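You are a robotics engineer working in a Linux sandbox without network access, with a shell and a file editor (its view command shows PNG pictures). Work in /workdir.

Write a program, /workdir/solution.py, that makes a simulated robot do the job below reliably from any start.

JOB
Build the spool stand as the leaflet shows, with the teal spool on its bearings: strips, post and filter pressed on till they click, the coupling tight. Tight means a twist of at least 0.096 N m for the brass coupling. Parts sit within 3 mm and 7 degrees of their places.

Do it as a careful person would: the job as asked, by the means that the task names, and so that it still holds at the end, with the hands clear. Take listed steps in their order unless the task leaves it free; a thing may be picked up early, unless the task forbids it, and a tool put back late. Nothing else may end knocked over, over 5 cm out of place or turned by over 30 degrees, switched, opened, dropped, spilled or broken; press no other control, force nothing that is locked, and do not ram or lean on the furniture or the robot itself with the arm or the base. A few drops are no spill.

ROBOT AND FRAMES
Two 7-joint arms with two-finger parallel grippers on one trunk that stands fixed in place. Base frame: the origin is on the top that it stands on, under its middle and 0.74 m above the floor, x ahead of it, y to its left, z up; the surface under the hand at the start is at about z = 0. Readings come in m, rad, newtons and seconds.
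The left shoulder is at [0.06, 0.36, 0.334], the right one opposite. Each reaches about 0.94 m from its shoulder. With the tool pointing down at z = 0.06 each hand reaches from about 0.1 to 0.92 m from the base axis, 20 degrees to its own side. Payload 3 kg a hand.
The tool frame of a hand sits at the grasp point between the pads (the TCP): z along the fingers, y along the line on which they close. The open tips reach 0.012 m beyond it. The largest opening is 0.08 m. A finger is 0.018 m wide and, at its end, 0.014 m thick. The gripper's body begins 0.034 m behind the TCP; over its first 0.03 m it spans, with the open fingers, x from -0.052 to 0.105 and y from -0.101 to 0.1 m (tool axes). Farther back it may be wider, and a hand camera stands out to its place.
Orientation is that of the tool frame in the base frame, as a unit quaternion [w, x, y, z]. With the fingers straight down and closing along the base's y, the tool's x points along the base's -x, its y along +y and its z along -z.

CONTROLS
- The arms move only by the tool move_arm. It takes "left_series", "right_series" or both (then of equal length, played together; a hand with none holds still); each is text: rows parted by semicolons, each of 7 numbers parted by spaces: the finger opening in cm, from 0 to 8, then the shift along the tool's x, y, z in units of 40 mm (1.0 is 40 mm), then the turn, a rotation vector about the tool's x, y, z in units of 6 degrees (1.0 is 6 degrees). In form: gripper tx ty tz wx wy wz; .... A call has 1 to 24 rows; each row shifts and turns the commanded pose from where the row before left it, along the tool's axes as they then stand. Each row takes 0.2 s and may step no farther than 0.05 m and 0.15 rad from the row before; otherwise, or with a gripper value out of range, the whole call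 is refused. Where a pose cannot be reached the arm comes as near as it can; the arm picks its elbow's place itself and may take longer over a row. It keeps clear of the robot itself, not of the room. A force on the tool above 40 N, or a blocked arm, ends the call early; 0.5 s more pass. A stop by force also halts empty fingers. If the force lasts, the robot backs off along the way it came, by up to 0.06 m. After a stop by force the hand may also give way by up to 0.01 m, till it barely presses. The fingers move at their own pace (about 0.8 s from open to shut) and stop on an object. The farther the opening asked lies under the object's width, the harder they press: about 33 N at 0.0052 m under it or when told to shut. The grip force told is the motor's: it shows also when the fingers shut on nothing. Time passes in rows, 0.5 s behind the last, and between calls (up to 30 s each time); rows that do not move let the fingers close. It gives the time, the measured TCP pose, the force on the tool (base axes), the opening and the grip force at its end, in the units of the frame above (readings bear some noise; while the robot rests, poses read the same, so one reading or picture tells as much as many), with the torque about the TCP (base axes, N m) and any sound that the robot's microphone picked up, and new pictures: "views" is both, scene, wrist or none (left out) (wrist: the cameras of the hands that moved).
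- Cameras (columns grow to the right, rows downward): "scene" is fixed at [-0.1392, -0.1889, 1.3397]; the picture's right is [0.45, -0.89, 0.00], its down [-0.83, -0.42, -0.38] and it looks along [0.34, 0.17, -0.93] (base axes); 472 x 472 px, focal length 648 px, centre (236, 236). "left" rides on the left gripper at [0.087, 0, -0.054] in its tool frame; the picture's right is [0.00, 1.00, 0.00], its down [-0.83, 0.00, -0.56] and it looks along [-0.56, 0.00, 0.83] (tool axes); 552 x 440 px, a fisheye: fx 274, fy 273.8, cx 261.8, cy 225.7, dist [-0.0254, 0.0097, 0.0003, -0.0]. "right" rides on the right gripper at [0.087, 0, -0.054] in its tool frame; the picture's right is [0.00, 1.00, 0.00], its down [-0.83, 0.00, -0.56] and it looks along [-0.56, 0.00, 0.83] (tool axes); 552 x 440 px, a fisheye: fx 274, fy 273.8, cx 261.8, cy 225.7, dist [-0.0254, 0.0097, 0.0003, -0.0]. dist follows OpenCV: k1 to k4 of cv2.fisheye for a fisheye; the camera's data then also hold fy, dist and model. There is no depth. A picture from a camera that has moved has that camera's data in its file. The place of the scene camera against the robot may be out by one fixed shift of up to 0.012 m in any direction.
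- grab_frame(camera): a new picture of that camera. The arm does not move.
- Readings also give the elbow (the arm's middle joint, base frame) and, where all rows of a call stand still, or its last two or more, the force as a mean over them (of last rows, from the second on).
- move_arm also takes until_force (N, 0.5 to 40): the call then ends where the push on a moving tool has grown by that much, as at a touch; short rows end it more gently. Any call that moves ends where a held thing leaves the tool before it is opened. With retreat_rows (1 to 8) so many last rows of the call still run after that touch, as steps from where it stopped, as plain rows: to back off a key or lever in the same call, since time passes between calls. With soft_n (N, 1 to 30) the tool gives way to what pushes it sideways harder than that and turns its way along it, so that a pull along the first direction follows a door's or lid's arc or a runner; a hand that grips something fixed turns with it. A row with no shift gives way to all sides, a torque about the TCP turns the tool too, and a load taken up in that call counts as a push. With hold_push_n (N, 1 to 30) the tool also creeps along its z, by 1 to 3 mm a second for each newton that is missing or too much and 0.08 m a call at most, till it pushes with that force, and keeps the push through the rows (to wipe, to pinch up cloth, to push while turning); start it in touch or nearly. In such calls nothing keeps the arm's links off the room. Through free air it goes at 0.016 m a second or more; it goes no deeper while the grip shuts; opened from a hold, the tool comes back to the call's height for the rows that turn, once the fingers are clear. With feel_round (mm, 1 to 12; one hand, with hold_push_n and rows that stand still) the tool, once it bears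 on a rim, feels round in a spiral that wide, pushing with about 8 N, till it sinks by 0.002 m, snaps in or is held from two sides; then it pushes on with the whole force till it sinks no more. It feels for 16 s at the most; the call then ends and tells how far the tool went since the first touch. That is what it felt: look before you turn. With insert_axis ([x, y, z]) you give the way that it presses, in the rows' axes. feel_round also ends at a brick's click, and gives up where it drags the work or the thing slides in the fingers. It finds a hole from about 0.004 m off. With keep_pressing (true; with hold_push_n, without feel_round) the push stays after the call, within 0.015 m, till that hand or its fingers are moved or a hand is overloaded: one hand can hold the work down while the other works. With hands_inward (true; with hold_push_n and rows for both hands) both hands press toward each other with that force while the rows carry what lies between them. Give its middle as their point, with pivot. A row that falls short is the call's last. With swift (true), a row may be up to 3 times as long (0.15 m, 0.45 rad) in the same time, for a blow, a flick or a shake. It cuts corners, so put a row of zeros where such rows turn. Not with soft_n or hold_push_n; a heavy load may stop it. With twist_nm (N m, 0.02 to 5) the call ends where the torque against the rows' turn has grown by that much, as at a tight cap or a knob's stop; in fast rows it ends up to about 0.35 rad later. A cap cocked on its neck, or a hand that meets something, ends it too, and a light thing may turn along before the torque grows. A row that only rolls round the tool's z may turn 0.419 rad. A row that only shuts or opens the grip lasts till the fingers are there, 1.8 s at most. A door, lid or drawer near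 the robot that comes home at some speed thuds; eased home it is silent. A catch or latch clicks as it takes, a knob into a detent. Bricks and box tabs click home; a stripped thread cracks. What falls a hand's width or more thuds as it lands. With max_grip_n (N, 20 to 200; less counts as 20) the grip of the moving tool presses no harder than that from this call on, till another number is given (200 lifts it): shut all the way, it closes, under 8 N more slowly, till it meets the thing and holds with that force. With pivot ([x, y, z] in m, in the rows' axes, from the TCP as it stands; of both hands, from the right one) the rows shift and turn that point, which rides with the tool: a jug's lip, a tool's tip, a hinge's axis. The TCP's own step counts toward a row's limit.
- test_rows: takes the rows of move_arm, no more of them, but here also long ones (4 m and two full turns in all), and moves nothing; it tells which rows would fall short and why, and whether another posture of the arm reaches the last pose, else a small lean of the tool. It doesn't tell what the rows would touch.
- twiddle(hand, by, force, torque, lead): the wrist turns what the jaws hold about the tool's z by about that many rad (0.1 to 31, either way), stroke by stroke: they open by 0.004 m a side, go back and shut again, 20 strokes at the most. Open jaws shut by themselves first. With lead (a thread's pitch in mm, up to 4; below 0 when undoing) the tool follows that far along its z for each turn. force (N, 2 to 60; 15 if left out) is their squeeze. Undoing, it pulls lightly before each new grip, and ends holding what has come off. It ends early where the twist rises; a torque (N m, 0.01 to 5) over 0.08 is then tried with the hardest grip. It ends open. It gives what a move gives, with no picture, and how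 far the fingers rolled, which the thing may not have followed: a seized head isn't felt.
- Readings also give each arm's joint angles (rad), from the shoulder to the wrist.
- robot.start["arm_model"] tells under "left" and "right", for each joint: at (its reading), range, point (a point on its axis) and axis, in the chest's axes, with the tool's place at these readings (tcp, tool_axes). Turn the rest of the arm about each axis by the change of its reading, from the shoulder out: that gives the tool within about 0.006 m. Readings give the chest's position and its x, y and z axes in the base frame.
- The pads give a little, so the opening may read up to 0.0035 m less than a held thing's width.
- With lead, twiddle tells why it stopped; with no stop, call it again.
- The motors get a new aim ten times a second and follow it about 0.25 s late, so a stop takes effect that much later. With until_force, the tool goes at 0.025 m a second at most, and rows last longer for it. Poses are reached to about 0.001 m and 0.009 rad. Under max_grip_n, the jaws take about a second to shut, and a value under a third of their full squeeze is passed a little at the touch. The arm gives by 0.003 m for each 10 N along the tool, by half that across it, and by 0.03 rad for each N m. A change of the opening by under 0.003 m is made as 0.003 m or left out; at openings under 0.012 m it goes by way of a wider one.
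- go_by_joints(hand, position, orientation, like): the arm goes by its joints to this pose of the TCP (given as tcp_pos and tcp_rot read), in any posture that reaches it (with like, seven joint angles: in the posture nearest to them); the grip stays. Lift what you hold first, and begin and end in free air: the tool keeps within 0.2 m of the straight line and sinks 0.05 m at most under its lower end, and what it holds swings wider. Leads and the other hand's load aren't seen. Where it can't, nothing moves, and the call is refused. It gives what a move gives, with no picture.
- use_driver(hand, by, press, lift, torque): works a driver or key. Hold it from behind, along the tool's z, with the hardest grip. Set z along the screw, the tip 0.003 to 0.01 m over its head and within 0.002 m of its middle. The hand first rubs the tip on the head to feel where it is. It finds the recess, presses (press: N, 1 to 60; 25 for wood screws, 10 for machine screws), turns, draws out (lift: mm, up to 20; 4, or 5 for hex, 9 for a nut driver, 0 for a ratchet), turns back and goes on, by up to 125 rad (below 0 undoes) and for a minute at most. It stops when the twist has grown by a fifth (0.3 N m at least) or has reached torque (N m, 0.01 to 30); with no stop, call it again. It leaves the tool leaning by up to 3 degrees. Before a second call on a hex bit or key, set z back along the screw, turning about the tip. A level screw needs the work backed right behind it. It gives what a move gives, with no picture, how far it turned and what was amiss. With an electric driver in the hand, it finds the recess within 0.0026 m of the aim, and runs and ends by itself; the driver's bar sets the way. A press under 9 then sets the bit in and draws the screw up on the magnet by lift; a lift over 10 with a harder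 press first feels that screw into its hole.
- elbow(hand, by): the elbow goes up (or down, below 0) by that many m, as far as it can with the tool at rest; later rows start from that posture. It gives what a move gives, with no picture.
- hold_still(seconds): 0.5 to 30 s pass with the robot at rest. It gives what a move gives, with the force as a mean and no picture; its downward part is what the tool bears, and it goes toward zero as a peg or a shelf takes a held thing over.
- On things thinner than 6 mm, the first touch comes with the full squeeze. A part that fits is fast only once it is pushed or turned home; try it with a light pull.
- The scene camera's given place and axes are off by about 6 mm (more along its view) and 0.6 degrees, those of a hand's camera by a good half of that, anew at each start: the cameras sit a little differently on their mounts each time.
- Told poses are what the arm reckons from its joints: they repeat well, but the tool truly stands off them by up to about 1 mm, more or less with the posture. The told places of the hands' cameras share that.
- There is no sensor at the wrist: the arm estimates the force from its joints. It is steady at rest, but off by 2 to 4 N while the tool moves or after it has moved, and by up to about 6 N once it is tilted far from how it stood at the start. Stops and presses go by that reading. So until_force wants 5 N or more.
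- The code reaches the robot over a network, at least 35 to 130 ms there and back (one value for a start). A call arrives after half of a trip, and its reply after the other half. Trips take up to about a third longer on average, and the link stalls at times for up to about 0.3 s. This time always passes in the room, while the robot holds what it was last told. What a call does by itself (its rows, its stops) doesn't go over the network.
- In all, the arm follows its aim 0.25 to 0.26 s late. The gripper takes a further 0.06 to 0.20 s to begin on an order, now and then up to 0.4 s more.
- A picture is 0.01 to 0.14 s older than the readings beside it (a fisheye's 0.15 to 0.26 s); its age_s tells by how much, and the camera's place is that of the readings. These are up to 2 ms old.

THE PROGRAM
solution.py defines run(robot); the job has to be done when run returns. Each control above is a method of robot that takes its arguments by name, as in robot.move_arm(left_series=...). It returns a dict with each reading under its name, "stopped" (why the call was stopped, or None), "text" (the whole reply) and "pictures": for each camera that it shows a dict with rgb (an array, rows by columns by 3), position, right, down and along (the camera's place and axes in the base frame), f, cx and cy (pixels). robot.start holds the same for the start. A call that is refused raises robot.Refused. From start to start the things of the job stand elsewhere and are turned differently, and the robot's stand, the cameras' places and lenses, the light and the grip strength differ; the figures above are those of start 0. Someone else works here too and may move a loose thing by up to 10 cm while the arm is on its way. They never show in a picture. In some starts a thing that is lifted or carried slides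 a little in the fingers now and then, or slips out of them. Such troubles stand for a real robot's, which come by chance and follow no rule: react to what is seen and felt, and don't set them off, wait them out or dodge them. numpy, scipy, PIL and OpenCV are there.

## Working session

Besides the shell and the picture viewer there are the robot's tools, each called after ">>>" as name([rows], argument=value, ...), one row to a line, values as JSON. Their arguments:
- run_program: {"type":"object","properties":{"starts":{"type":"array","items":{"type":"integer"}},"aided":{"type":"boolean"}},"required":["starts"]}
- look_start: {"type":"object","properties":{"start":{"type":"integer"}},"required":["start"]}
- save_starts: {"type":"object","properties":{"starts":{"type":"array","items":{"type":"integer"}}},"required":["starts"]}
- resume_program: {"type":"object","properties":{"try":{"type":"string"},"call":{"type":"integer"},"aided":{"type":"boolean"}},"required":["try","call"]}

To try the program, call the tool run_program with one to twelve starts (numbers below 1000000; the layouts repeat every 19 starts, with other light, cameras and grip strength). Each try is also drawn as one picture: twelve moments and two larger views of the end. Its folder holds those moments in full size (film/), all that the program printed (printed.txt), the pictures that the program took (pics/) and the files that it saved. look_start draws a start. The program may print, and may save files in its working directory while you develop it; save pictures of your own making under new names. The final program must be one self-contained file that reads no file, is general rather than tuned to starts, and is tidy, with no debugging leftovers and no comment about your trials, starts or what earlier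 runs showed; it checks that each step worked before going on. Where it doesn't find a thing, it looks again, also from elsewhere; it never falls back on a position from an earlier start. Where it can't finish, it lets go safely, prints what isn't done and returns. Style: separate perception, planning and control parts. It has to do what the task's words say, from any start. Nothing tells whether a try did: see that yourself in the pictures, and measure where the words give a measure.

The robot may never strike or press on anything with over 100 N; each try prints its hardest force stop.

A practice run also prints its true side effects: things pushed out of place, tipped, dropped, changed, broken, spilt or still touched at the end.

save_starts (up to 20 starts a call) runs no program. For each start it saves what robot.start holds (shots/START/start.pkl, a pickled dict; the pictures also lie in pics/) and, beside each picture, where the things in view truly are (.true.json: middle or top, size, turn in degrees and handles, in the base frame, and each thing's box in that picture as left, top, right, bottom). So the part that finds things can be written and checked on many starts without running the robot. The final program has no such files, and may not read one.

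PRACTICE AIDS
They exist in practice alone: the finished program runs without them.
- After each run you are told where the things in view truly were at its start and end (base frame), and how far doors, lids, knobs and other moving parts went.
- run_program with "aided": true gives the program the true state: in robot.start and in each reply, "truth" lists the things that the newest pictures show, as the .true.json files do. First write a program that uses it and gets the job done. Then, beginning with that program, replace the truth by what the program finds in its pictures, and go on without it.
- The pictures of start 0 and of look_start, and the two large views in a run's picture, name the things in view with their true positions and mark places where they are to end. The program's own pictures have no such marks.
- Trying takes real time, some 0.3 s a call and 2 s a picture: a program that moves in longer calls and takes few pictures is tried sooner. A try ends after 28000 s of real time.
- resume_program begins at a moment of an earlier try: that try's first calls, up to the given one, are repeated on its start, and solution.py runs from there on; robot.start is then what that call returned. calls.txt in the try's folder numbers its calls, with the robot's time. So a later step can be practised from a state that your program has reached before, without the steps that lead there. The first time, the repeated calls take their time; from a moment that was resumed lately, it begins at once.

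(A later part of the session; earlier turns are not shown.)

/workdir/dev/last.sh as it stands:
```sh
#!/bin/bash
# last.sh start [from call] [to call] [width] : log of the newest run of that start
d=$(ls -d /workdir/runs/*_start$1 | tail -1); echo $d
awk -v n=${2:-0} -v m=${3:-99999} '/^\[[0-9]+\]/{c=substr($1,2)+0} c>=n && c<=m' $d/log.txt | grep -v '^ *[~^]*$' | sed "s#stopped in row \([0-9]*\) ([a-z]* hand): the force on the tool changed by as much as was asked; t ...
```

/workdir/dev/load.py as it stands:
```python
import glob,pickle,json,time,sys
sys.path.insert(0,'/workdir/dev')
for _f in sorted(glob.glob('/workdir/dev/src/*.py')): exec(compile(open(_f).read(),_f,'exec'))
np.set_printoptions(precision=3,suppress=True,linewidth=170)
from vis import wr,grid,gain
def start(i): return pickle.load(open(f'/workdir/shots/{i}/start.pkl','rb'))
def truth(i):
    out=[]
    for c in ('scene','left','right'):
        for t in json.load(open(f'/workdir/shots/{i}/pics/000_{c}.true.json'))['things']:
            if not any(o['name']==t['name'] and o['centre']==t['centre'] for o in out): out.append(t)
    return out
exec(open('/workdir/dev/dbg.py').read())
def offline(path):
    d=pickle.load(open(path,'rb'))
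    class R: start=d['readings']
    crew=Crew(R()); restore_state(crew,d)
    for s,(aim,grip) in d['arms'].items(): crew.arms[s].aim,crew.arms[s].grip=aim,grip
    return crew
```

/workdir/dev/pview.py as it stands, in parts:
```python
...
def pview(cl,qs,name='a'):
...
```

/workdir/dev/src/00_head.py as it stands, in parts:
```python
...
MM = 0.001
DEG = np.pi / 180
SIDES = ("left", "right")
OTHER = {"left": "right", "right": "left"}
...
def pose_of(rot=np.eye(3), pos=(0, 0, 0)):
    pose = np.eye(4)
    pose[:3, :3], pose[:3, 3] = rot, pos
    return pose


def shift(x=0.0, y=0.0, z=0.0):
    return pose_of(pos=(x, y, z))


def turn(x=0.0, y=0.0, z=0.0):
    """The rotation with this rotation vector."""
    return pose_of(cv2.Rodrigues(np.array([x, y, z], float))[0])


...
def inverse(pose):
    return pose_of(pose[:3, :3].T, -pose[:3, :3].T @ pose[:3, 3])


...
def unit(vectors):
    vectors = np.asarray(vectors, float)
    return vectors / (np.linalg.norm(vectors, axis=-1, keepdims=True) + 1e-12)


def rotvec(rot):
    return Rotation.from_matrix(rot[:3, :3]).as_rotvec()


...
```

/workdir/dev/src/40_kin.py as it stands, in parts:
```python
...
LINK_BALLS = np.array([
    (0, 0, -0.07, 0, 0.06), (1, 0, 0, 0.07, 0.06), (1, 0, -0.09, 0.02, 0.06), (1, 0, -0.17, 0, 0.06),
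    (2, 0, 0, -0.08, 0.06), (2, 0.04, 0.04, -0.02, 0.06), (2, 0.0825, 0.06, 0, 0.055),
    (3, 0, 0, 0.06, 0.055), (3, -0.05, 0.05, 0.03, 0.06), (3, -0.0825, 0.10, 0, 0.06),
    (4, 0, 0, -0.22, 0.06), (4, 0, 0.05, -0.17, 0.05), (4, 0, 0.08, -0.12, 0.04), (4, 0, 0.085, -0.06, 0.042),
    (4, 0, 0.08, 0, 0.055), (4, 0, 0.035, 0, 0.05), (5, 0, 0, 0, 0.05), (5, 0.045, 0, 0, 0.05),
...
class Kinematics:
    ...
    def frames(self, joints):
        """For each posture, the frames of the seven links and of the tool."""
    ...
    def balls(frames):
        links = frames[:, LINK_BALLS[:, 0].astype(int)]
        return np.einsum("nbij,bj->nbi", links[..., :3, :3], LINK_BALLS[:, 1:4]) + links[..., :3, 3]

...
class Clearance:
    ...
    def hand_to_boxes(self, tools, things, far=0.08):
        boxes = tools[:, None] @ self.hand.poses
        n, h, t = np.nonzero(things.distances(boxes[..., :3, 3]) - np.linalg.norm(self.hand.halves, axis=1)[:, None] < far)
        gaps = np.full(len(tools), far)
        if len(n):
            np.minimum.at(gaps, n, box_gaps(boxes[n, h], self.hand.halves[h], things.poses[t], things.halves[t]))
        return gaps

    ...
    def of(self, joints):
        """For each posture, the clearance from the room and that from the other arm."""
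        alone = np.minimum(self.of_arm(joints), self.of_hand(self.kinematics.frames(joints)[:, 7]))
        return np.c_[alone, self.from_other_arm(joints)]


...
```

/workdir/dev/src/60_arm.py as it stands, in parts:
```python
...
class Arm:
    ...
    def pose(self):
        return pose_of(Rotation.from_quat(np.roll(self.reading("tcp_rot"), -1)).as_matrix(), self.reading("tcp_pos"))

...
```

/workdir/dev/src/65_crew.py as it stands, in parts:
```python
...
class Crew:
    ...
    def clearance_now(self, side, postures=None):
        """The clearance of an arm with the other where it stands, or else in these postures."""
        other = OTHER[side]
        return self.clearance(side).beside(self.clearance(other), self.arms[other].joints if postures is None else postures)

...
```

```bash
cd /workdir; dev/last.sh 12 76 100 190; dev/last.sh 12 290 345 170
```

```text
/workdir/runs/057_start12
[76] t=104.7 move r [336.3 73.3 230.9] F [1.3 -2.4 1.6] w7.3 g40 {'max_grip_n': 200} 
[77] t=105.9 move l [357.1 98.8 232.2] F [-2.3 -2.2 -0.3] w40.0 g0 {'max_grip_n': 200} 
[78] t=107.3 move l [364.5 114.1 239.1] F [-1.3 0. 0.5] w40.0 g0 
[79] t=108.2 move l [380. 145.5 251.9] F [-1.8 -1.4 0.1] w40.0 g0 
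[82] fit frame 0.96 n248 [-0.14 -0.12 -0.7]mm [0.13 -0.15 0.01]deg
[82] tools l[0.47 1.41 -1.53]mm [0.06 0.01 -0.01]deg
[82] err frame[0.1 1. -0.2]
[82] CHECKPOINT 0082
[82] >> bring ('frame', 1) right tilt0 c0.1
[83] t=113.2 go_b l [454.6 162.2 461.2] F [-0.3 0.1 0.] w40.0 g0 
[84] t=115.6 go_b r [327.1 5.1 206.8] F [-0.1 -0.9 0.9] w7.3 g40 
[85] t=117.9 go_b r [281.4 -26.1 190.4] F [1.1 -0.5 0.2] w7.3 g40 
[86] t=119.1 move r [281. -25.8 119.7] F [2.1 -0.5 -0.2] w7.3 g40 
[87] t=120.7 go_b l [400.4 66. 190.3] F [0.2 0.1 1.] w40.0 g0 
[88] t=121.9 move l [400.5 66.3 114.9] F [-0.4 0. 0.8] w40.0 g0 
[91] fit base 0.97 n465 [0.51 1.9 -0.71]mm [-0. 0.01 0.06]deg
[91] fit frame 0.85 n183 [-0.23 -0.02 -0.21]mm [0.03 -0.5 0.07]deg
[91] tools l[0.63 0.12 -0.73]mm [0.01 -0.1 -0.02]deg
[91] err base[-0.4 0.6 -0.4] frame[0.3 0.3 -0.3]
[92] t=124.2 move r [281.1 -25.9 119.6] F [1.9 -0.5 0.] w7.3 g40 right hand out of reach, approached as far as the arm can: row 1 (row 1: the arm would meet the other arm; short by 0.011 m a
[92] TROUBLE the right arm ended 45 mm short: None @ reach:1762<set_on:2330<fit_loosely:2367<do_step:2528
[92] >> back_off
[92] CHECKPOINT 0092
[93] t=124.9 move r [281.1 -25.8 119.6] F [2. -0.5 0.] w7.3 g40 
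[94] t=125.7 move r [281.1 -25.8 119.6] F [1.9 -0.6 0.1] w7.3 g40 
[94] >> review
[94] >> look_at 
[95] t=127.1 move l [400.7 66.2 191.] F [0.6 -1.3 -0.2] w40.0 g0 
[96] t=128.3 move r [280.2 -25.9 190.2] F [0.8 -0.2 0.3] w7.3 g40 
[97] t=129.6 go_b r [300.5 -103.8 231.7] F [0.8 -1.2 -0.5] w7.3 g40 
[98] t=130.9 go_b r [356.7 -133.9 251.1] F [1.3 -1. -0.4] w7.3 g40 
[99] t=132.8 go_b l [349.3 291.6 189.9] F [2.1 -2.2 0.] w40.0 g0 
[100] t=133.6 move l [349.2 291.7 164.5] F [-1.1 -0.1 1.7] w40.0 g0 
/workdir/runs/057_start12
[290] fit bearing 1.00 n94 [0.41 -0.05 -0.04]mm [0.1 0.23 0.26]deg
[290] tools l[0. -0.35 -0.79]mm [-0. -0.01 0.01]deg
[290] err bearing[-1.4 -0.5 -0.3]
[290] CHECKPOINT 0290
[290] >> bring ('bearing', 1, 1) right tilt-20 c0.6
[291] t=356.9 go_b r [306.1 -23.6 268.6] F [-1.3 0.3 0.9] w20.9 g40 
[292] t=358.9 go_b r [308.1 -223.9 330.2] F [0.4 1.4 0.1] w20.9 g40 
[293] t=360.3 go_b r [433.4 -195.9 382.3] F [0.7 0. -1.2] w20.9 g40 
[294] t=361.6 go_b r [568. -189.3 427.4] F [2.5 -0.2 0.] w20.9 g40 
[295] t=363.4 go_b l [329.8 46. 209.] F [0.8 -0.4 1.] w31.7 g0 
[296] t=365.2 go_b l [198.1 -35.3 190.] F [-0.4 1. 0.4] w31.7 g0 
[297] t=366.0 move l [198.2 -35.6 177.3] F [-1.3 0.1 0.1] w31.7 g0 
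[298] t=368.5 go_b r [463.4 -87.8 303.2] F [1.2 -1. -0.8] w20.9 g40 miss0.14 
[299] t=370.9 go_b r [329.4 -63. 189.5] F [1.3 -1.2 -0.4] w20.9 g40 miss0.13 
[300] t=372.3 move r [329.2 -63.7 90.4] F [2.7 -0.7 0.6] w20.9 g40 
[303] fit base 0.99 n323 [-0.84 -0.98 0.31]mm [0.05 0.02 0.04]deg
[303] fit frame 0.79 n214 [-0.17 0.01 0.06]mm [-0.16 -0.21 0.03]deg
[303] fit frame 0.65 n166 [0.03 0.13 0.07]mm [-0.02 -0.21 0.13]deg
[303] fit bearing 1.00 n48 [-0.03 0.02 0.05]mm [0.01 -0.07 0.02]deg
[303] tools l[-0.89 -1.13 0.16]mm [-0.08 0.01 -0.06]deg
[303] err base[-0.8 -0.3 -0.1] frame[-0.6 0.3 -0.2] frame[-0.9 -0.1 -0.3] bearing[0. -1. -0.2]
[304] t=374.9 move r [328.4 -64.1 71.2] F [0.5 0.3 -1.1] w20.9 g40 
[307] fit base 1.00 n317 [0.21 0.01 -0.18]mm [0.02 -0.01 0.12]deg
[307] fit frame 0.74 n203 [-0.18 0.09 0.04]mm [-0.1 -0.02 0.04]deg
[307] fit frame 0.63 n142 [0.09 0.12 0.03]mm [-0.01 -0.49 0.11]deg
[307] fit bearing 1.00 n48 [-0.01 0.01 0.01]mm [-0.01 -0.04 -0.01]deg
[307] tools l[-0.68 -1.36 -0.08]mm [-0.06 0. 0.03]deg
[307] err base[-0.6 -0.3 -0.3] frame[-0.2 0.3 -0.5] frame[-0.7 -0.3 -0.6] bearing[0.4 -1.4 0.5]
[308] t=377.8 move r [328. -67. 41.] F [2.9 0.2 0.8] w20.9 g40 
[311] fit base 0.98 n251 [-0.07 0.11 0.17]mm [0.01 -0.03 0.06]deg
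[311] fit frame 0.68 n215 [-0.14 0.1 0.04]mm [-0.09 -0.21 0.09]deg
[311] fit frame 0.68 n133 [0.07 0.16 0.03]mm [0.03 -0.34 0.1]deg
[311] fit bearing 0.94 n48 [0.01 0.01 0.01]mm [0.01 0.11 0.03]deg
[311] tools l[-0.78 -1.35 0.09]mm [-0.05 -0.02 0.05]deg
[311] err base[-0.7 -0.2 -0.1] frame[-0.3 0.3 -0.3] frame[-0.8 -0.2 -0.4] bearing[-0. -1.4 0.3]
[312] t=380.1 move r [328. -65.7 40.9] F [3.1 -1.3 0.1] w20.9 g40 
[313] t=380.8 move r [328.4 -64.6 41.9] F [1.5 -0.9 -0.1] w20.9 g40 
[314] t=381.6 move r [328.3 -63.9 42.] F [1.1 -0.4 -1.] w20.9 g40 
[315] t=382.4 move r [328.7 -61.9 41.] F [2.6 0.3 -1.5] w20.9 g40 
[316] t=383.1 move r [329. -60.5 40.9] F [1.9 -0.6 0.4] w20.9 g40 
[317] t=385.1 move r [329. -54.2 41.6] F [2.5 -0.2 -0.7] w20.9 g40 
[320] fit base 0.92 n258 [-0.02 4.02 -0.31]mm [-0.02 0.02 0.97]deg
[320] fit frame 0.59 n202 [-0.44 0.14 0.03]mm [0.01 -1.75 -0.03]deg
[320] fit frame 0.63 n147 [0.16 0.19 0.03]mm [0.03 -0.48 0.13]deg
[320] fit bearing 0.79 n48 [0.04 -0.04 0.01]mm [-0.01 0.04 -0.02]deg
[320] tools l[-0.6 -1.44 -0.12]mm [0.02 -0.01 0.]deg
[320] err base[0.3 0.9 -0.4] frame[0.2 -0.1 -1.3] frame[-0.2 0.3 -0.7] bearing[-0. -0.7 -0.3]
[321] t=388.4 move r [328. -65.8 41.2] F [2.9 -0.3 -0.9] w20.9 g40 
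[322] t=389.6 move r [329.1 -57.9 72.] F [3.5 -0.9 -2.4] w20.9 g40 
[325] fit base 0.99 n316 [0.01 0.04 0.07]mm [0.03 0. 0.09]deg
[325] fit frame 0.79 n206 [-0.11 0.09 0.05]mm [-0.13 -0.14 0.06]deg
[325] fit frame 0.64 n143 [0.04 0.15 0.04]mm [0.01 -0.64 0.11]deg
[325] fit bearing 1.00 n48 [-0.03 -0.02 0.06]mm [-0.01 -0.09 -0.01]deg
[325] tools l[-0.57 -1.04 -0.15]mm [-0.07 -0.02 0.01]deg
[325] err base[0.3 0.9 -0.3] frame[0.1 0.8 -0.5] frame[-0.3 0.4 -0.7] bearing[0.4 -0.6 0.1]
[326] t=392.5 move r [329.5 -62. 41.8] F [2. 0.8 0.7] w20.9 g40 
[329] fit base 0.98 n256 [-0.04 -0.13 0.38]mm [0.01 -0.01 0.05]deg
[329] fit frame 0.71 n214 [-0.14 0.13 0.05]mm [-0.12 0.03 0.08]deg
[329] fit frame 0.65 n138 [0.08 0.18 0.04]mm [0.03 -0.64 0.09]deg
[329] fit bearing 0.83 n48 [0.06 -0.02 -0.03]mm [0. 0.11 0.01]deg
[329] tools l[-0.6 -1.25 0.09]mm [-0.05 -0.05 0.04]deg
[329] err base[0.3 0.8 0.] frame[0.2 0.7 -0.2] frame[-0.3 0.2 -0.3] bearing[0.2 -1.6 0.8]
[330] t=394.8 move r [329.6 -62.1 41.8] F [2. 0.3 0.5] w20.9 g40 
[331] t=395.6 move r [329.5 -61. 41.3] F [1.8 -0.6 -0.6] w20.9 g40 
[332] t=396.3 move r [328.8 -59. 41.3] F [2.9 -0.6 -1.] w20.9 g40 
[333] t=397.1 move r [328.7 -57.8 41.1] F [2.3 -0.8 -0.3] w20.9 g40 
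[334] t=397.9 move r [329.2 -56.2 41.] F [3.2 -0.1 -0.2] w20.9 g40 
[335] t=399.9 move r [329.4 -50. 42.1] F [3.3 -2.2 -0.4] w20.9 g39 
[338] fit base 0.94 n258 [-0.31 3.46 -0.27]mm [-0.04 -0.02 0.86]deg
[338] fit frame 0.48 n205 [-0.55 0.1 0.04]mm [-0.05 -4.12 -0.15]deg
[338] fit frame 0.64 n137 [0.15 0.16 0.03]mm [0.05 -0.39 0.12]deg
[338] fit bearing 0.73 n48 [-0.01 0.01 -0.02]mm [0.01 0.05 0.03]deg
[338] tools l[-0.57 -1.57 -0.]mm [0.06 -0.01 0.04]deg
[338] fit bearing 0.81 n48 [-0.4 0.01 0.27]mm [0.03 0.9 0.08]deg
[338] tools
[338] fit bearing 0.75 n48 [-0.36 -0. 0.3]mm [0.03 1.44 0.08]deg
[338] tools
[338] fit base 0.94 n258 [-0.3 3.48 -0.28]mm [-0.04 -0.02 0.86]deg
[338] fit frame 0.48 n205 [-0.55 0.1 0.04]mm [-0.05 -4.08 -0.15]deg
[338] fit frame 0.64 n137 [0.15 0.16 0.03]mm [0.05 -0.39 0.12]deg
[338] fit bearing 0.75 n48 [-0.01 0.01 -0.02]mm [0.01 0.05 0.03]deg
[338] tools l[-0.56 -1.57 -0.01]mm [0.06 -0.01 0.04]deg
[338] err base[-0. 0.2 -0.3] frame[0.2 -0.5 -0.6] frame[0. 0.3 -0.5] bearing[0.3 -1.4 0.2]
[339] t=403.5 move r [329.4 -61.7 41.4] F [2.3 0. -0.3] w20.9 g40 
[340] t=404.7 move r [329.6 -52.3 73.9] F [2.4 -1. 0.] w20.9 g40 
[343] fit base 0.99 n315 [-0.53 -0.03 0.05]mm [0.01 0.08 -0.03]deg
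[343] fit frame 0.75 n209 [-0.07 0.09 0.05]mm [-0.14 -0.41 0.1]deg
[343] fit frame 0.64 n143 [0.06 0.14 0.04]mm [0. -0.7 0.12]deg
[343] fit bearing 0.98 n48 [-0.01 0. 0.05]mm [0.01 -0.07 0.02]deg
[343] tools l[-0.91 -0.82 0.08]mm [-0.09 0.02 -0.08]deg
[343] err base[-0.5 0.2 -0.2] frame[-0.3 0.7 -0.3] frame[-0.5 0.3 -0.5] bearing[0.4 -1.1 0.2]
[344] t=407.6 move r [330.2 -58.6 41.7] F [2.2 -1.3 -0.8] w20.9 g40 
```

```bash
cd /workdir; cat dev/fits.py; ls runs/057_start12/fits | sed -n 40,60p | tr '\n' ' '; sed -n 1,200p dev/src/20_fit.py
```

```text
# fits.py call call ... : montage of the newest run's fit overlays -> tmp/a.png
import sys,glob,cv2,os
sys.path.insert(0,'/workdir/dev')
from vis import *
d=os.environ.get('RUN') and glob.glob('/workdir/runs/'+os.environ['RUN']+'*')[0] or sorted(glob.glob('/workdir/runs/*'))[-1]
S=int(os.environ.get('S',460))
ims=[]
for a in sys.argv[1:]:
    lo,hi=(a.split('-')*2)[:2]
    for f in sorted(glob.glob(d+'/fits/*.png')):
        if int(lo)<=int(os.path.basename(f)[:4])<=int(hi):
            im=cv2.imread(f)[...,::-1]; k=S/max(im.shape[:2]); im=cv2.resize(im,None,fx=k,fy=k,interpolation=cv2.INTER_AREA)
            im=gain(im,99.5) if im.max()<200 else im
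            im=np.ascontiguousarray(im); cv2.putText(im,os.path.basename(f)[:6],(3,14),0,0.5,(255,255,255),1); ims.append(im)
wr('a.png',grid(ims,min(len(ims),int(os.environ.get('N',3)))))
0188_right.pkl 0188_right.png 0202_left.png 0202_right.pkl 0202_right.png 0206_left.png 0206_right.pkl 0206_right.png 0214_left.png 0214_right.pkl 0214_right.png 0227_left.png 0227_right.pkl 0227_right.png 0231_left.png 0231_right.pkl 0231_right.png 0243_left.png 0243_right.pkl 0243_right.png 0255_left.pkl # ======================================================================================
# Perception: fitting shapes to pictures
# ======================================================================================

MIN_CONTRAST = 0.06     # the least step of a key that counts as an edge, in units of the table's brightness
BRIGHTNESS_KEYS = [COLOURS.index("white"), COLOURS.index("black")]
# For each colour: its hue, how far the hue may differ, and the least saturation.
HUES = {"blue": (-134, 16, 0.33), "yellow": (46, 10, 0.42), "pink": (-9, 12, 0.35), "brass": (41, 13, 0.33),
        "red": (4, 16, 0.14), "teal": (175, 16, 0.3), "orange": (30, 10, 0.3)}


class Guess:
    """A pose that a fit may change; the spread (mm and degrees, in its carrier's axes) tells how readily."""

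    def __init__(self, pose, spread):
        self.pose = self.prior = pose
        self.spread = np.maximum(np.repeat(spread, 6 // len(spread)) * np.repeat([MM, DEG], 3), 1e-7)

    def offset(self):
        return np.r_[self.pose[:3, 3] - self.prior[:3, 3], rotvec(self.pose[:3, :3] @ self.prior[:3, :3].T)]

    def change(self, step):
        self.pose = pose_of(turn(*step[3:])[:3, :3] @ self.pose[:3, :3], self.pose[:3, 3] + step[:3])


def chained(chain):
    """The poses in the base frame of guesses that each ride on the one before."""
    return list(itertools.accumulate((guess.pose for guess in chain), np.matmul))


class Body:
    """A thing with its place: on the table (no carrier), on another body, or in the hand of that side."""

    def __init__(self, shape, pose, spread=(0, 0), carrier=None):
        self.shape, self.carrier, self.place = shape, carrier, Guess(pose, spread)

    def chain(self, tools):
        if isinstance(self.carrier, Body):
            return self.carrier.chain(tools) + [self.place]
        return ([tools[self.carrier]] if self.carrier else []) + [self.place]

    def pose(self, tools=None):
        return chained(self.chain(tools))[-1]

    def middle(self, tools=None):
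        return apply(self.pose(tools), self.shape.middle)

    def doubt(self, *spread):
        """Frees the place for the next fit."""
        self.place = Guess(self.place.pose, spread)
        return self


class View:
    """A picture of a hand's camera, with the places of both hands at that moment."""

    def __init__(self, picture, side, lens, tools, openings):
        self.side, self.lens, self.tools, self.openings = side, lens, tools, openings
        self.centre = np.array([picture["cx"], picture["cy"]])
        self.focal = np.array([picture["f"], picture["fy"]])
        self.distortion = np.r_[picture["dist"][::-1], 1]
        self.image = self.balanced(picture["rgb"])
        self.size = np.array(self.image.shape[1::-1])
        self.keyed = {}
        red, green, blue = cv2.GaussianBlur(self.image, (0, 0), 0.8).transpose(2, 0, 1)
        top, least = np.max([red, green, blue], 0), np.min([red, green, blue], 0)
        self.hue = np.degrees(np.arctan2(np.sqrt(3) * (green - blue), 2 * red - green - blue))
        self.saturation, self.brightness = (top - least) / (top + 0.15), (red + green + blue) / 3

    @staticmethod
    def balanced(rgb):
        """The picture scaled so that its commonest grey, the table's, is one in each colour."""
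        image = np.asarray(rgb, np.float32)
        sample = cv2.blur(image, (5, 5))[20:340:6, 70:-70:6].reshape(-1, 3) + 1
        tint = sample / sample.mean(1, keepdims=True)
        grey = np.ones(3)
        for width in (0.3, 0.15, 0.08):
            grey = np.median(tint[np.argsort(np.abs(tint - grey).max(1))[:int(len(tint) * (0.3 + width))]], 0)
        return image / (grey * np.median(sample.mean(1))).astype(np.float32)

    def steadied(self, *spread):
        """A copy whose fits leave this view alone; the spread tells how far its own camera may give."""
        twin = copy.copy(self)
        twin.tools = {side: Guess(tool.pose, (0, 0)) for side, tool in self.tools.items()}
        twin.lens = Guess(self.lens.pose, spread or (0, 0))
        return twin

    def key(self, colour):
        if colour not in self.keyed:
            self.keyed[colour] = self.image @ np.array(KEYS[colour], np.float32)
        return self.keyed[colour]

    def masks(self, colour):
        """The pixels of that colour, by one or more thresholds."""
        if colour == "white":
            return [(self.brightness > level) & (self.saturation < 0.3) for level in (1.15, 1.35, 1.6)]
        hue, width, saturation = HUES[colour]
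        return [(np.abs((self.hue - hue + 180) % 360 - 180) < width) & (self.saturation > saturation)]

    @property
    def chain(self):
        return [self.tools[self.side], self.lens]

    @property
    def camera(self):
        return self.tools[self.side].pose @ self.lens.pose

    def project(self, points):
        local = apply(inverse(self.camera), points)
        radius = np.hypot(local[..., 0], local[..., 1]) + 1e-12
        angle = np.arctan2(radius, local[..., 2])
        bent = angle * np.polyval(self.distortion, np.minimum(angle, 1.5) ** 2)
        return self.centre + self.focal * local[..., :2] * (bent / radius)[..., None]

    def on_level(self, pixels, height):
        """Where the rays through the pixels meet the level plane at that height."""
        flat = (pixels - self.centre) / self.focal
        bent = angle = np.linalg.norm(flat, axis=-1, keepdims=True)
        for _ in range(3):
            angle = bent / np.polyval(self.distortion, angle ** 2)
        rays = np.concatenate([unit(flat) * np.sin(angle), np.cos(angle)], -1) @ self.camera[:3, :3].T
        eye = self.camera[:3, 3]
        return eye + rays * (height - eye[2]) / np.minimum(rays[..., 2:], -1e-3)

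    def shows(self, points):
        """Which points lie in the picture and are not hidden by a hand."""
        pixels = self.project(points)
        inside = ((pixels > 4) & (pixels < self.size - 5)).all(1) & (np.linalg.norm(pixels - self.centre, axis=1) < 268)
        for side, tool in self.tools.items():
            boxes = finger_shadows(self.openings[side]) + (GRIPPER.grown(1.5 * MM) if side == self.side else PALM + WRIST)
            inside[inside] = ~boxes.moved(tool.pose).hide(self.camera[:3, 3], points[inside])
        return inside

    def sample(self, image, pixels):
        pixels = pixels.astype(np.float32)
        return cv2.remap(image, pixels[..., 0], pixels[..., 1], cv2.INTER_CUBIC, borderMode=cv2.BORDER_REPLICATE)


class Edges:
    """The edge points of one body that should show in one view, and where the picture has them."""

    def __init__(self, view, body, scene, reach):
        """scene: all bodies that may hide it or stand behind it; reach: how far to search, in pixels."""
        self.view, self.body = view, body
        shape, pose, eye = body.shape, body.pose(view.tools), view.camera[:3, 3]
        index, outward = shape.edges_seen_from(apply(inverse(pose), eye))
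        points, outward = apply(pose, shape.points[index]), outward @ pose[:3, :3].T
        pixel = np.linalg.norm(points - eye, axis=1, keepdims=True) / view.focal[0]
        beside = points + outward * pixel * 2.5
        keep = view.shows(points - outward * pixel * 1.5)
        keep[keep] = view.shows(beside[keep])
        for other in scene if keep.any() else ():
            kept = index[keep]
            local = inverse(other.pose(view.tools))
            own_eye = apply(local, eye)
            behind = other.shape.hits(own_eye, apply(local, beside[keep]))
            alike = np.array(other.shape.piece_colours) == shape.colours[kept, None]
            if other is body:
                alike |= ~shape.is_mark[kept, None] & (np.array(shape.piece_colours) >= 0)
                spoilt = other.shape.hits(own_eye, shape.points[kept]).min(1) < 0.995
            else:
                spoilt = np.minimum(behind, other.shape.hits(own_eye, apply(local, (2 * points - beside)[keep]))).min(1) < 1
                alike |= np.isin(shape.colours[kept, None], BRIGHTNESS_KEYS)
            keep[keep] = ~(spoilt | (alike & np.isfinite(behind)).any(1))
        self.index, points, outward = index[keep], points[keep], outward[keep]
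        if not keep.any():
            return
        pixels = view.project(points)
        along = unit(view.project(points + 1e-4 * shape.tangents[self.index] @ pose[:3, :3].T) - pixels)
        normals = along[:, ::-1] * (1, -1)
        self.normals = normals * np.sign((normals * (view.project(points + 1e-4 * outward) - pixels)).sum(1))[:, None]
        offsets, self.contrast = self.search(pixels, along, reach)
        self.found = pixels + self.normals * offsets[:, None]

    def search(self, pixels, along, reach):
        """Along each normal, the place where the colour's key falls most steeply, and by how much it falls."""
        steps = np.arange(-reach - 3, reach + 3.01, 0.5)
        profiles = np.zeros((len(pixels), len(steps)))
        colours = self.body.shape.colours[self.index]
        for colour in np.unique(colours):
            rows = colours == colour
            lines = pixels[rows, None] + self.normals[rows, None] * steps[:, None]
            image = self.view.key(COLOURS[colour])
            profiles[rows] = np.mean([self.view.sample(image, lines + s * along[rows, None]) for s in (-1, 0, 1)], 0)
        slopes = -ndimage.gaussian_filter1d(profiles, 1.6, axis=1, order=1, mode="nearest") * 6
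        peaks = (slopes >= np.roll(slopes, 1, 1)) & (slopes > np.roll(slopes, -1, 1)) & (np.abs(steps) <= reach + 0.5)
        best = np.argmax(peaks * slopes * np.exp(-0.7 * (steps / reach) ** 2), 1).clip(1, len(steps) - 2)
        rows = np.arange(len(best))
        before, at, after = (slopes[rows, best + k] for k in (-1, 0, 1))
        offsets = steps[best] + 0.25 * np.clip((after - before) / (2 * at - before - after + 1e-9), -1, 1)
        return offsets, at * peaks[rows, best]

    def points(self):
        return apply(self.body.pose(self.view.tools), self.body.shape.points[self.index])

    def errors(self):
        return ((self.found - self.view.project(self.points())) * self.normals).sum(1)

    def agreeing(self):
        return (np.abs(self.errors()) < 1.0) & (self.contrast > MIN_CONTRAST)
```

```bash
cd /workdir; sed -n 200,262p dev/src/20_fit.py; RUN=057_start12 S=700 N=2 python3 dev/fits.py 311 320
```

```text
        return (np.abs(self.errors()) < 1.0) & (self.contrast > MIN_CONTRAST)

    def slopes(self):
        """For each guess on which the points' places in the picture hang, how they follow it along their normals."""
        points = self.points()
        moved = self.view.project(points[:, None] + 1e-5 * np.eye(3)) - self.view.project(points)[:, None]
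        gradient = (moved * self.normals[:, None]).sum(2) / 1e-5
        for chain, sign in ((self.body.chain(self.view.tools), 1), (self.view.chain, -1)):
            for guess, pose in zip(chain, chained(chain)):
                axes = pose[:3, :3] @ guess.pose[:3, :3].T
                yield guess, sign * np.hstack([gradient @ axes, np.cross(points - pose[:3, 3], gradient) @ axes])


def fit(views, bodies, others=(), reaches=(9, 5, 2.5, 2)):
    """Adjusts the bodies, the hands and the lenses till the edges match; gives the edges of the last round."""
    scene = list(bodies) + [body for body in others if body not in bodies]
    for reach in reaches:
        edges = [Edges(view, body, scene, reach) for view in views for body in bodies]
        edges = [e for e in edges if len(e.index)]
        guesses = list({id(g): g for e in edges for g in e.body.chain(e.view.tools) + e.view.chain}.values())
        columns = {id(guess): slice(6 * k, 6 * k + 6) for k, guess in enumerate(guesses)}
        for scale in np.array([0.5, 0.3, 0.2]) * reach if edges else ():
            spread = np.concatenate([guess.spread for guess in guesses])
            normal, pull = np.eye(len(spread)), -np.concatenate([guess.offset() for guess in guesses]) / spread
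            for e in edges:
                errors, jacobian = e.errors(), np.zeros((len(e.index), len(spread)))
                for guess, slopes in e.slopes():
                    jacobian[:, columns[id(guess)]] += slopes * guess.spread
                weights = np.clip(e.contrast / (3 * MIN_CONTRAST) - 0.25, 0, 1) / (1 + (errors / scale) ** 2) ** 2
                weights = weights / max(0.8, 0.4 * reach) ** 2
                normal += jacobian.T @ (jacobian * weights[:, None])
                pull += jacobian.T @ (weights * errors)
            change = np.linalg.solve(normal, pull) * spread
            for guess in guesses:
                guess.change(change[columns[id(guess)]])
    return edges


def agreement(edges, body, least=12):
    """The share of the body's edge points that the pictures bear out."""
    marks = np.concatenate([e.agreeing() for e in edges if e.body is body] + [np.zeros(0)])
    return marks.sum() / max(len(marks), least)


def in_sight(edges, body, least=16):
    return sum(len(e.index) for e in edges if e.body is body) >= least


def track(views, bodies, others, spreads):
    """Like fit; but a body of the spreads that is not borne out is sought farther off, within its spread."""
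    edges = fit(views, bodies, others)
    for body, spread in spreads.items():
        before, place = agreement(edges, body), body.place
        if before < 0.75:
            body.place = Guess(place.prior, spread)
            fit([view.steadied() for view in views], [body], others, (24, 16, 10, 6, 3))
            if agreement(fit([view.steadied(0.7, 0.1) for view in views], [body], others, (3, 2)), body) < before + 0.05:
                body.place = place
            edges = fit(views, bodies, others)
    return edges
```

View /workdir/tmp/a.png

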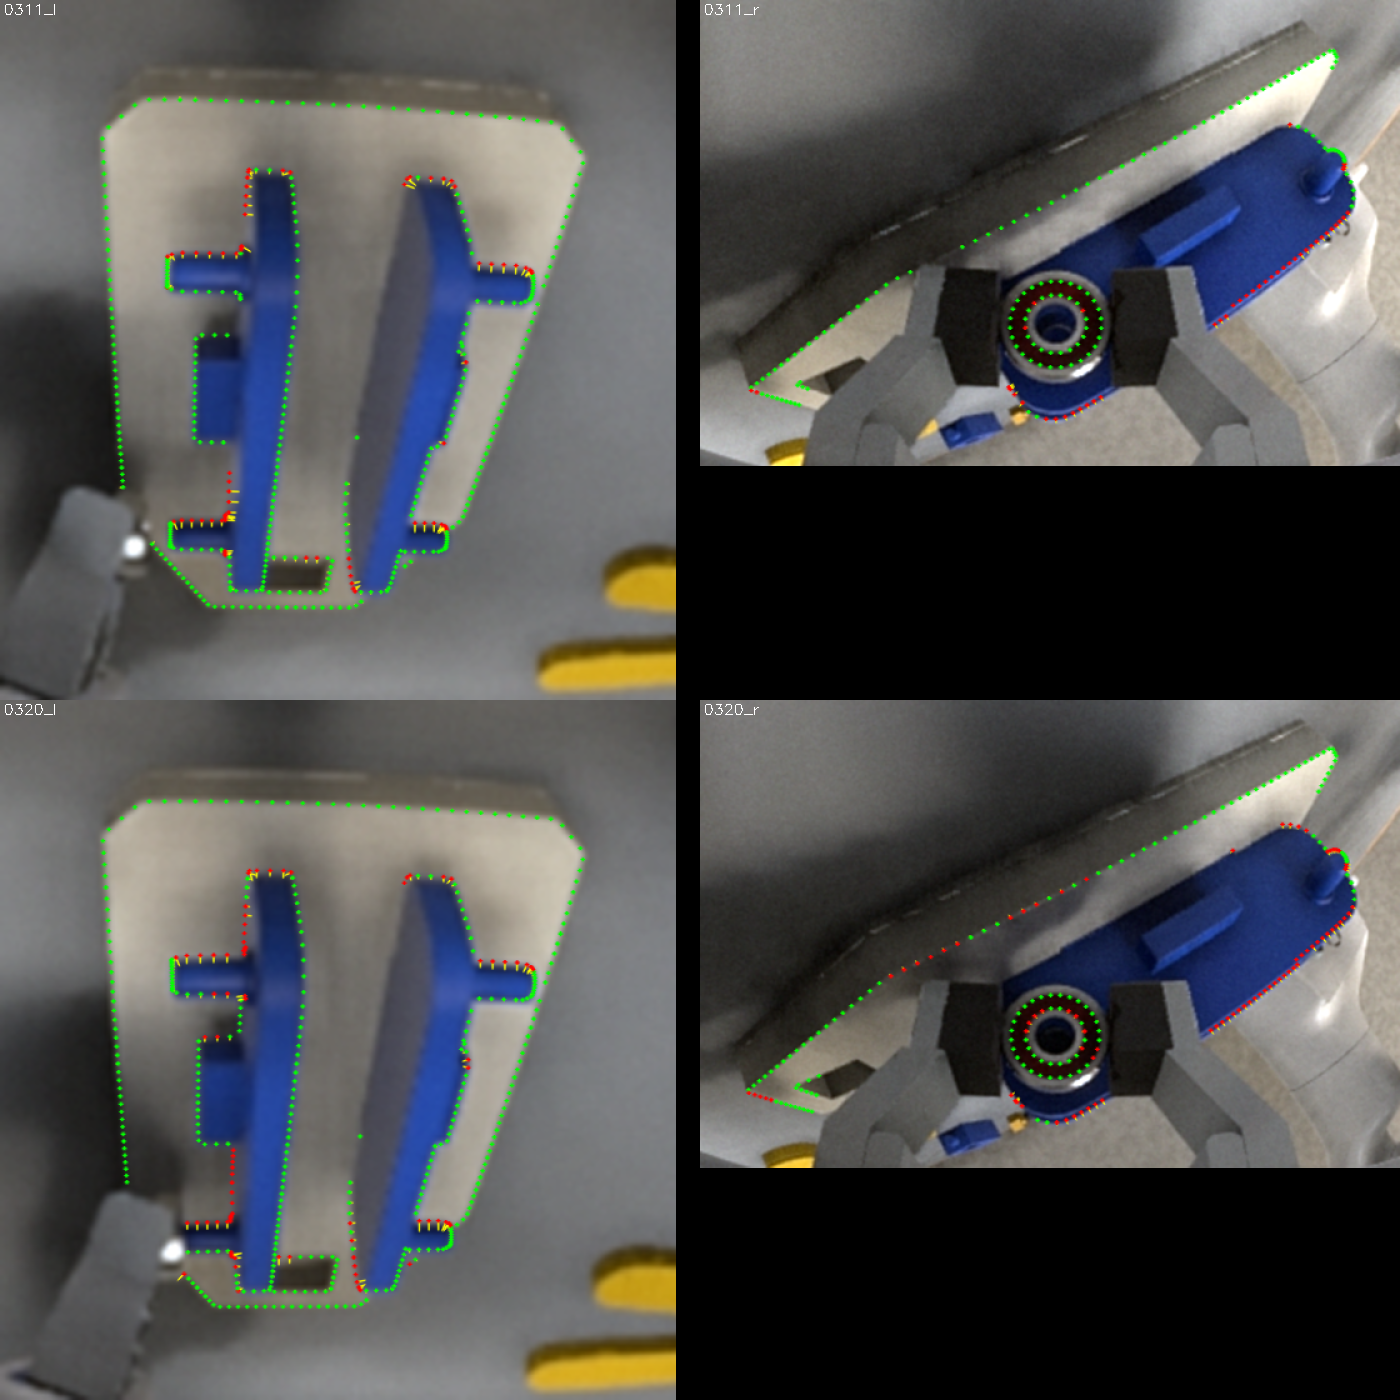

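```bash
cd /workdir; grep -h "out of reach" runs/057_*/log.txt | sed 's/  */ /g' | cut -c1-20,60-400 | head -8; cat > /tmp/t.py <<'EOF'
exec(open('/workdir/dev/pview.py').read().split("if __name__")[0])
c=offline('/workdir/runs/057_start12/ck_0092.pkl')
cl=c.clearance_now('right'); q=c.arms['right'].joints; print(cl.of(q)/MM); pview(cl,[q])
a,b=(x.kinematics.balls(x.kinematics.frames(x.joints))[0] for x in c.arms.values())
g=(np.linalg.norm(a[:,None]-b,axis=-1)-LINK_BALLS[:,4:]-LINK_BALLS[:,4]); print(g.min(),np.unravel_index(g.argmin(),g.shape))
print(cl.hand_to_boxes(c.arms['right'].pose[None],cl.far_hand))
for s in SIDES: print(c.arms[s].pose, c.arms[s].joints)
EOF
python3 /tmp/t.py; cat dev/src/10_hand.py
```

```text
[92] t=124.2 move r 7.3 g40 right hand out of reach, approached as far as the arm can: row 1 (row 1: the arm would meet the other arm; short by 0.011 m and 0.0 rad)
[140] t=174.9 move rw56.8 g0 right hand out of reach, approached as far as the arm can: row 1 (row 1: the arm would meet the other arm; short by 0.019 m and 0.0 rad)
[318] t=384.6 move lw31.7 g0 left hand out of reach, approached as far as the arm can: row 3 (row 3: the arm would meet the other arm; short by 0.02 m and 0.035 rad)
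[[40.    33.076]]
0.07203435792132026 (np.int64(16), np.int64(19))
[0.042]
[[ 0.737  0.643 -0.209  0.4  ]
 [ 0.618 -0.766 -0.177  0.066]
 [-0.274  0.001 -0.962  0.115]
 [ 0.     0.     0.     1.   ]] [ 0.559  0.162  0.106  2.508  0.475  0.581 -2.194]
[[-0.999  0.034 -0.002  0.281]
 [ 0.034  0.999  0.006 -0.026]
 [ 0.002  0.006 -1.     0.12 ]
 [ 0.     0.     0.     1.   ]] [0.789 0.016 0.197 2.73  0.003 0.393 1.016]
# ======================================================================================
# Shapes of the hand and of the kit
# ======================================================================================

TIP = 0.012             # how far the fingers reach beyond the TCP
LENS = from_axes((-0.8262, 0, -0.5634), (-0.5634, 0, 0.8262), (0.087, 0, -0.054))   # camera in the tool frame
DOWN = turn(y=np.pi)    # fingers down, camera towards the robot

GRIPPER = Boxes.spans((-20, 20, -102, 102, -60, -34), (-23, 23, -102, 102, -100, -60), (-31, 31, -55, 55, -104, -55))
CAMERA = Boxes.spans((-22, 22, -10, 24, -26, 1)).moved(LENS) + Boxes.spans((25, 85, -12, 12, -125, -85))
PALM = GRIPPER + CAMERA + Boxes.spans((-52.5, 0, -18, 18, -100, -46))


def finger_boxes(opening):
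    half = opening / 2 / MM
    return Boxes.spans(*[span for s in (1, -1) for span in (
        (-9, 9, s * half, s * (half + 14.5), -9, 12), (-10.5, 10.5, s * half, s * (half + 26), -34, -9))])


WRIST = Boxes.spans((-48, 48, -48, 48, -260, -100))


def finger_shadows(opening):
    """What the fingers hide, with a little to spare."""
    return finger_boxes(opening).grown(0.5 * MM)
```

View /workdir/tmp/a.png

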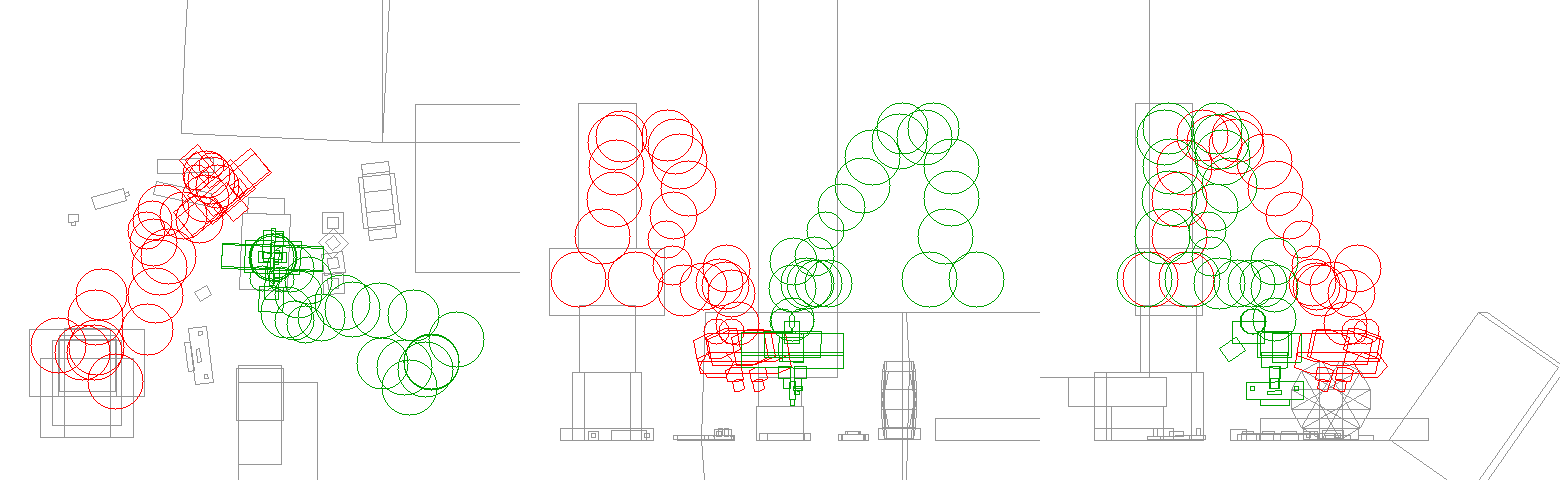

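```bash
cd /workdir; cat dev/build.py; cat > dev/x_probe.py <<'EOF'
def run(robot):
    R=dict(robot.start); out=[]
    for side in SIDES:
        T=pose_of(Rotation.from_quat(np.roll(R[side+'_tcp_rot'],-1)).as_matrix(),R[side+'_tcp_pos'])
        rng=np.random.default_rng(1)
        away=unit(np.subtract(R[side+'_tcp_pos'],R[OTHER[side]+'_tcp_pos'])*(1,1,0))
        for k in range(30):
            P0=shift(*away*0.1+rng.normal(size=3)*(0.04,0.04,0.03)*(k>0))@T@turn(*rng.normal(size=3)*(.2,.2,.6)*(k>0))
            poses=[P0]+[shift(*-away*0.007*i)@P0 for i in range(1,24)]
            rows=[];b=T
            for p in poses:
                s=inverse(b)@p; rows.append(' '.join(f'{n:.4f}' for n in [R[side+'_gripper_width']*100 if side=='left' else 0,*s[:3,3]/.04,*rotvec(s)/(6*DEG)])); b=p
            try: t=robot.test_rows(**{side+'_series':'; '.join(rows)})['text']
            except robot.Refused as e: t='REF '+str(e)
            if k<2: print(t[:400])
            out.append((side,poses,t))
    pickle.dump(({k:v for k,v in R.items() if k not in('pictures','truth')},out),open('probe.pkl','wb'))
EOF
python3 dev/build.py dev/harness.py dev/x_probe.py
```

```text
import sys,glob
src=''.join(open(f).read() for f in sorted(glob.glob('/workdir/dev/src/*.py')))
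for f in sys.argv[1:]: src+='\n'+open(f).read()
open('/workdir/solution.py','w').write(src.rstrip()+'\n')
```

>>> resume_program(try="057_start12", call=91)

```text
start 12: the program ran to its end; ended at 128 s after 60 calls; force stops 0; side effects: rs side is still touched; picture: runs/058_start12/film.png
truly, at the start (base frame, m): white stand base middle [0.309, -0.011, 0.007], turned -92.0 degrees; blue side frame middle [0.077, 0.128, 0.012], turned -173.0 degrees; blue side frame middle [0.322, 0.292, 0.012], turned 99.0 degrees; ball bearing middle [0.226, -0.153, 0.015], turned -90.0 degrees; ball bearing middle [0.268, -0.153, 0.015], turned -90.0 degrees; ball bearing middle [0.31, -0.153, 0.015], turned -90.0 degrees; ball bearing middle [0.352, -0.152, 0.015], turned -90.0 degrees; teal filament spool middle [0.402, -0.247, 0.084], turned 6.0 degrees; yellow cover strip middle [0.413, 0.16, 0.005], turned -102.0 degrees; yellow cover strip middle [0.471, 0.153, 0.005], turned -88.0 degrees; blue guide post middle [0.404, 0.306, 0.01], turned 16.0 degrees; brass coupling middle [0.36, 0.388, 0.009], turned -175.0 degrees; pink dust filter middle [0.207, 0.116, 0.011], turned -59.0 degrees; leaflet middle [0.623, -0.049, 0.133], turned -93.0 degrees; grey spool chock middle [0.402, -0.247, 0.011], turned -84.0 degrees; blue radio module middle [0.425, -0.395, 0.007], turned -90.0 degrees
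truly, at the end (base frame, m): white stand base middle [0.309, -0.011, 0.007], turned -92.0 degrees; blue side frame middle [0.077, 0.128, 0.012], turned -173.0 degrees; blue side frame middle [0.281, -0.034, 0.097], turned -2.0 degrees; ball bearing middle [0.226, -0.153, 0.015], turned -90.0 degrees; ball bearing middle [0.268, -0.153, 0.015], turned -90.0 degrees; ball bearing middle [0.31, -0.153, 0.015], turned -90.0 degrees; ball bearing middle [0.352, -0.152, 0.015], turned -90.0 degrees; teal filament spool middle [0.402, -0.247, 0.084], turned 6.0 degrees; yellow cover strip middle [0.413, 0.16, 0.005], turned -102.0 degrees; yellow cover strip middle [0.471, 0.153, 0.005], turned -88.0 degrees; blue guide post middle [0.404, 0.306, 0.01], turned 16.0 degrees; brass coupling middle [0.36, 0.388, 0.009], turned -175.0 degrees; pink dust filter middle [0.207, 0.116, 0.011], turned -59.0 degrees; grey bearing holder middle [0.289, -0.153, 0.008], turned -90.0 degrees; leaflet middle [0.623, -0.049, 0.133], turned -93.0 degrees; grey spool chock middle [0.402, -0.247, 0.011], turned -84.0 degrees
every row is in reach
every row is in reach
right hand would fall short: row 16, 17, 18, 19, 20, 21, 22, 23, 24 (row 16: the arm would meet the other arm; short by 0.006 m and 0.0 rad; no clear posture reaches the last pose from here; it does with the tool turned by [0.524, -0.017, 0.0] rad about the base axes)
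right hand would fall short: row 15, 16, 17, 18, 19, 20, 21, 22, 23, 24 (row 15: the arm would meet the other arm; short by 0.01 m and 0.0 rad; no clear posture reaches the last pose from here; it does with the tool turned by [0.471, 0.209, -0.017] rad about the base axes)
```

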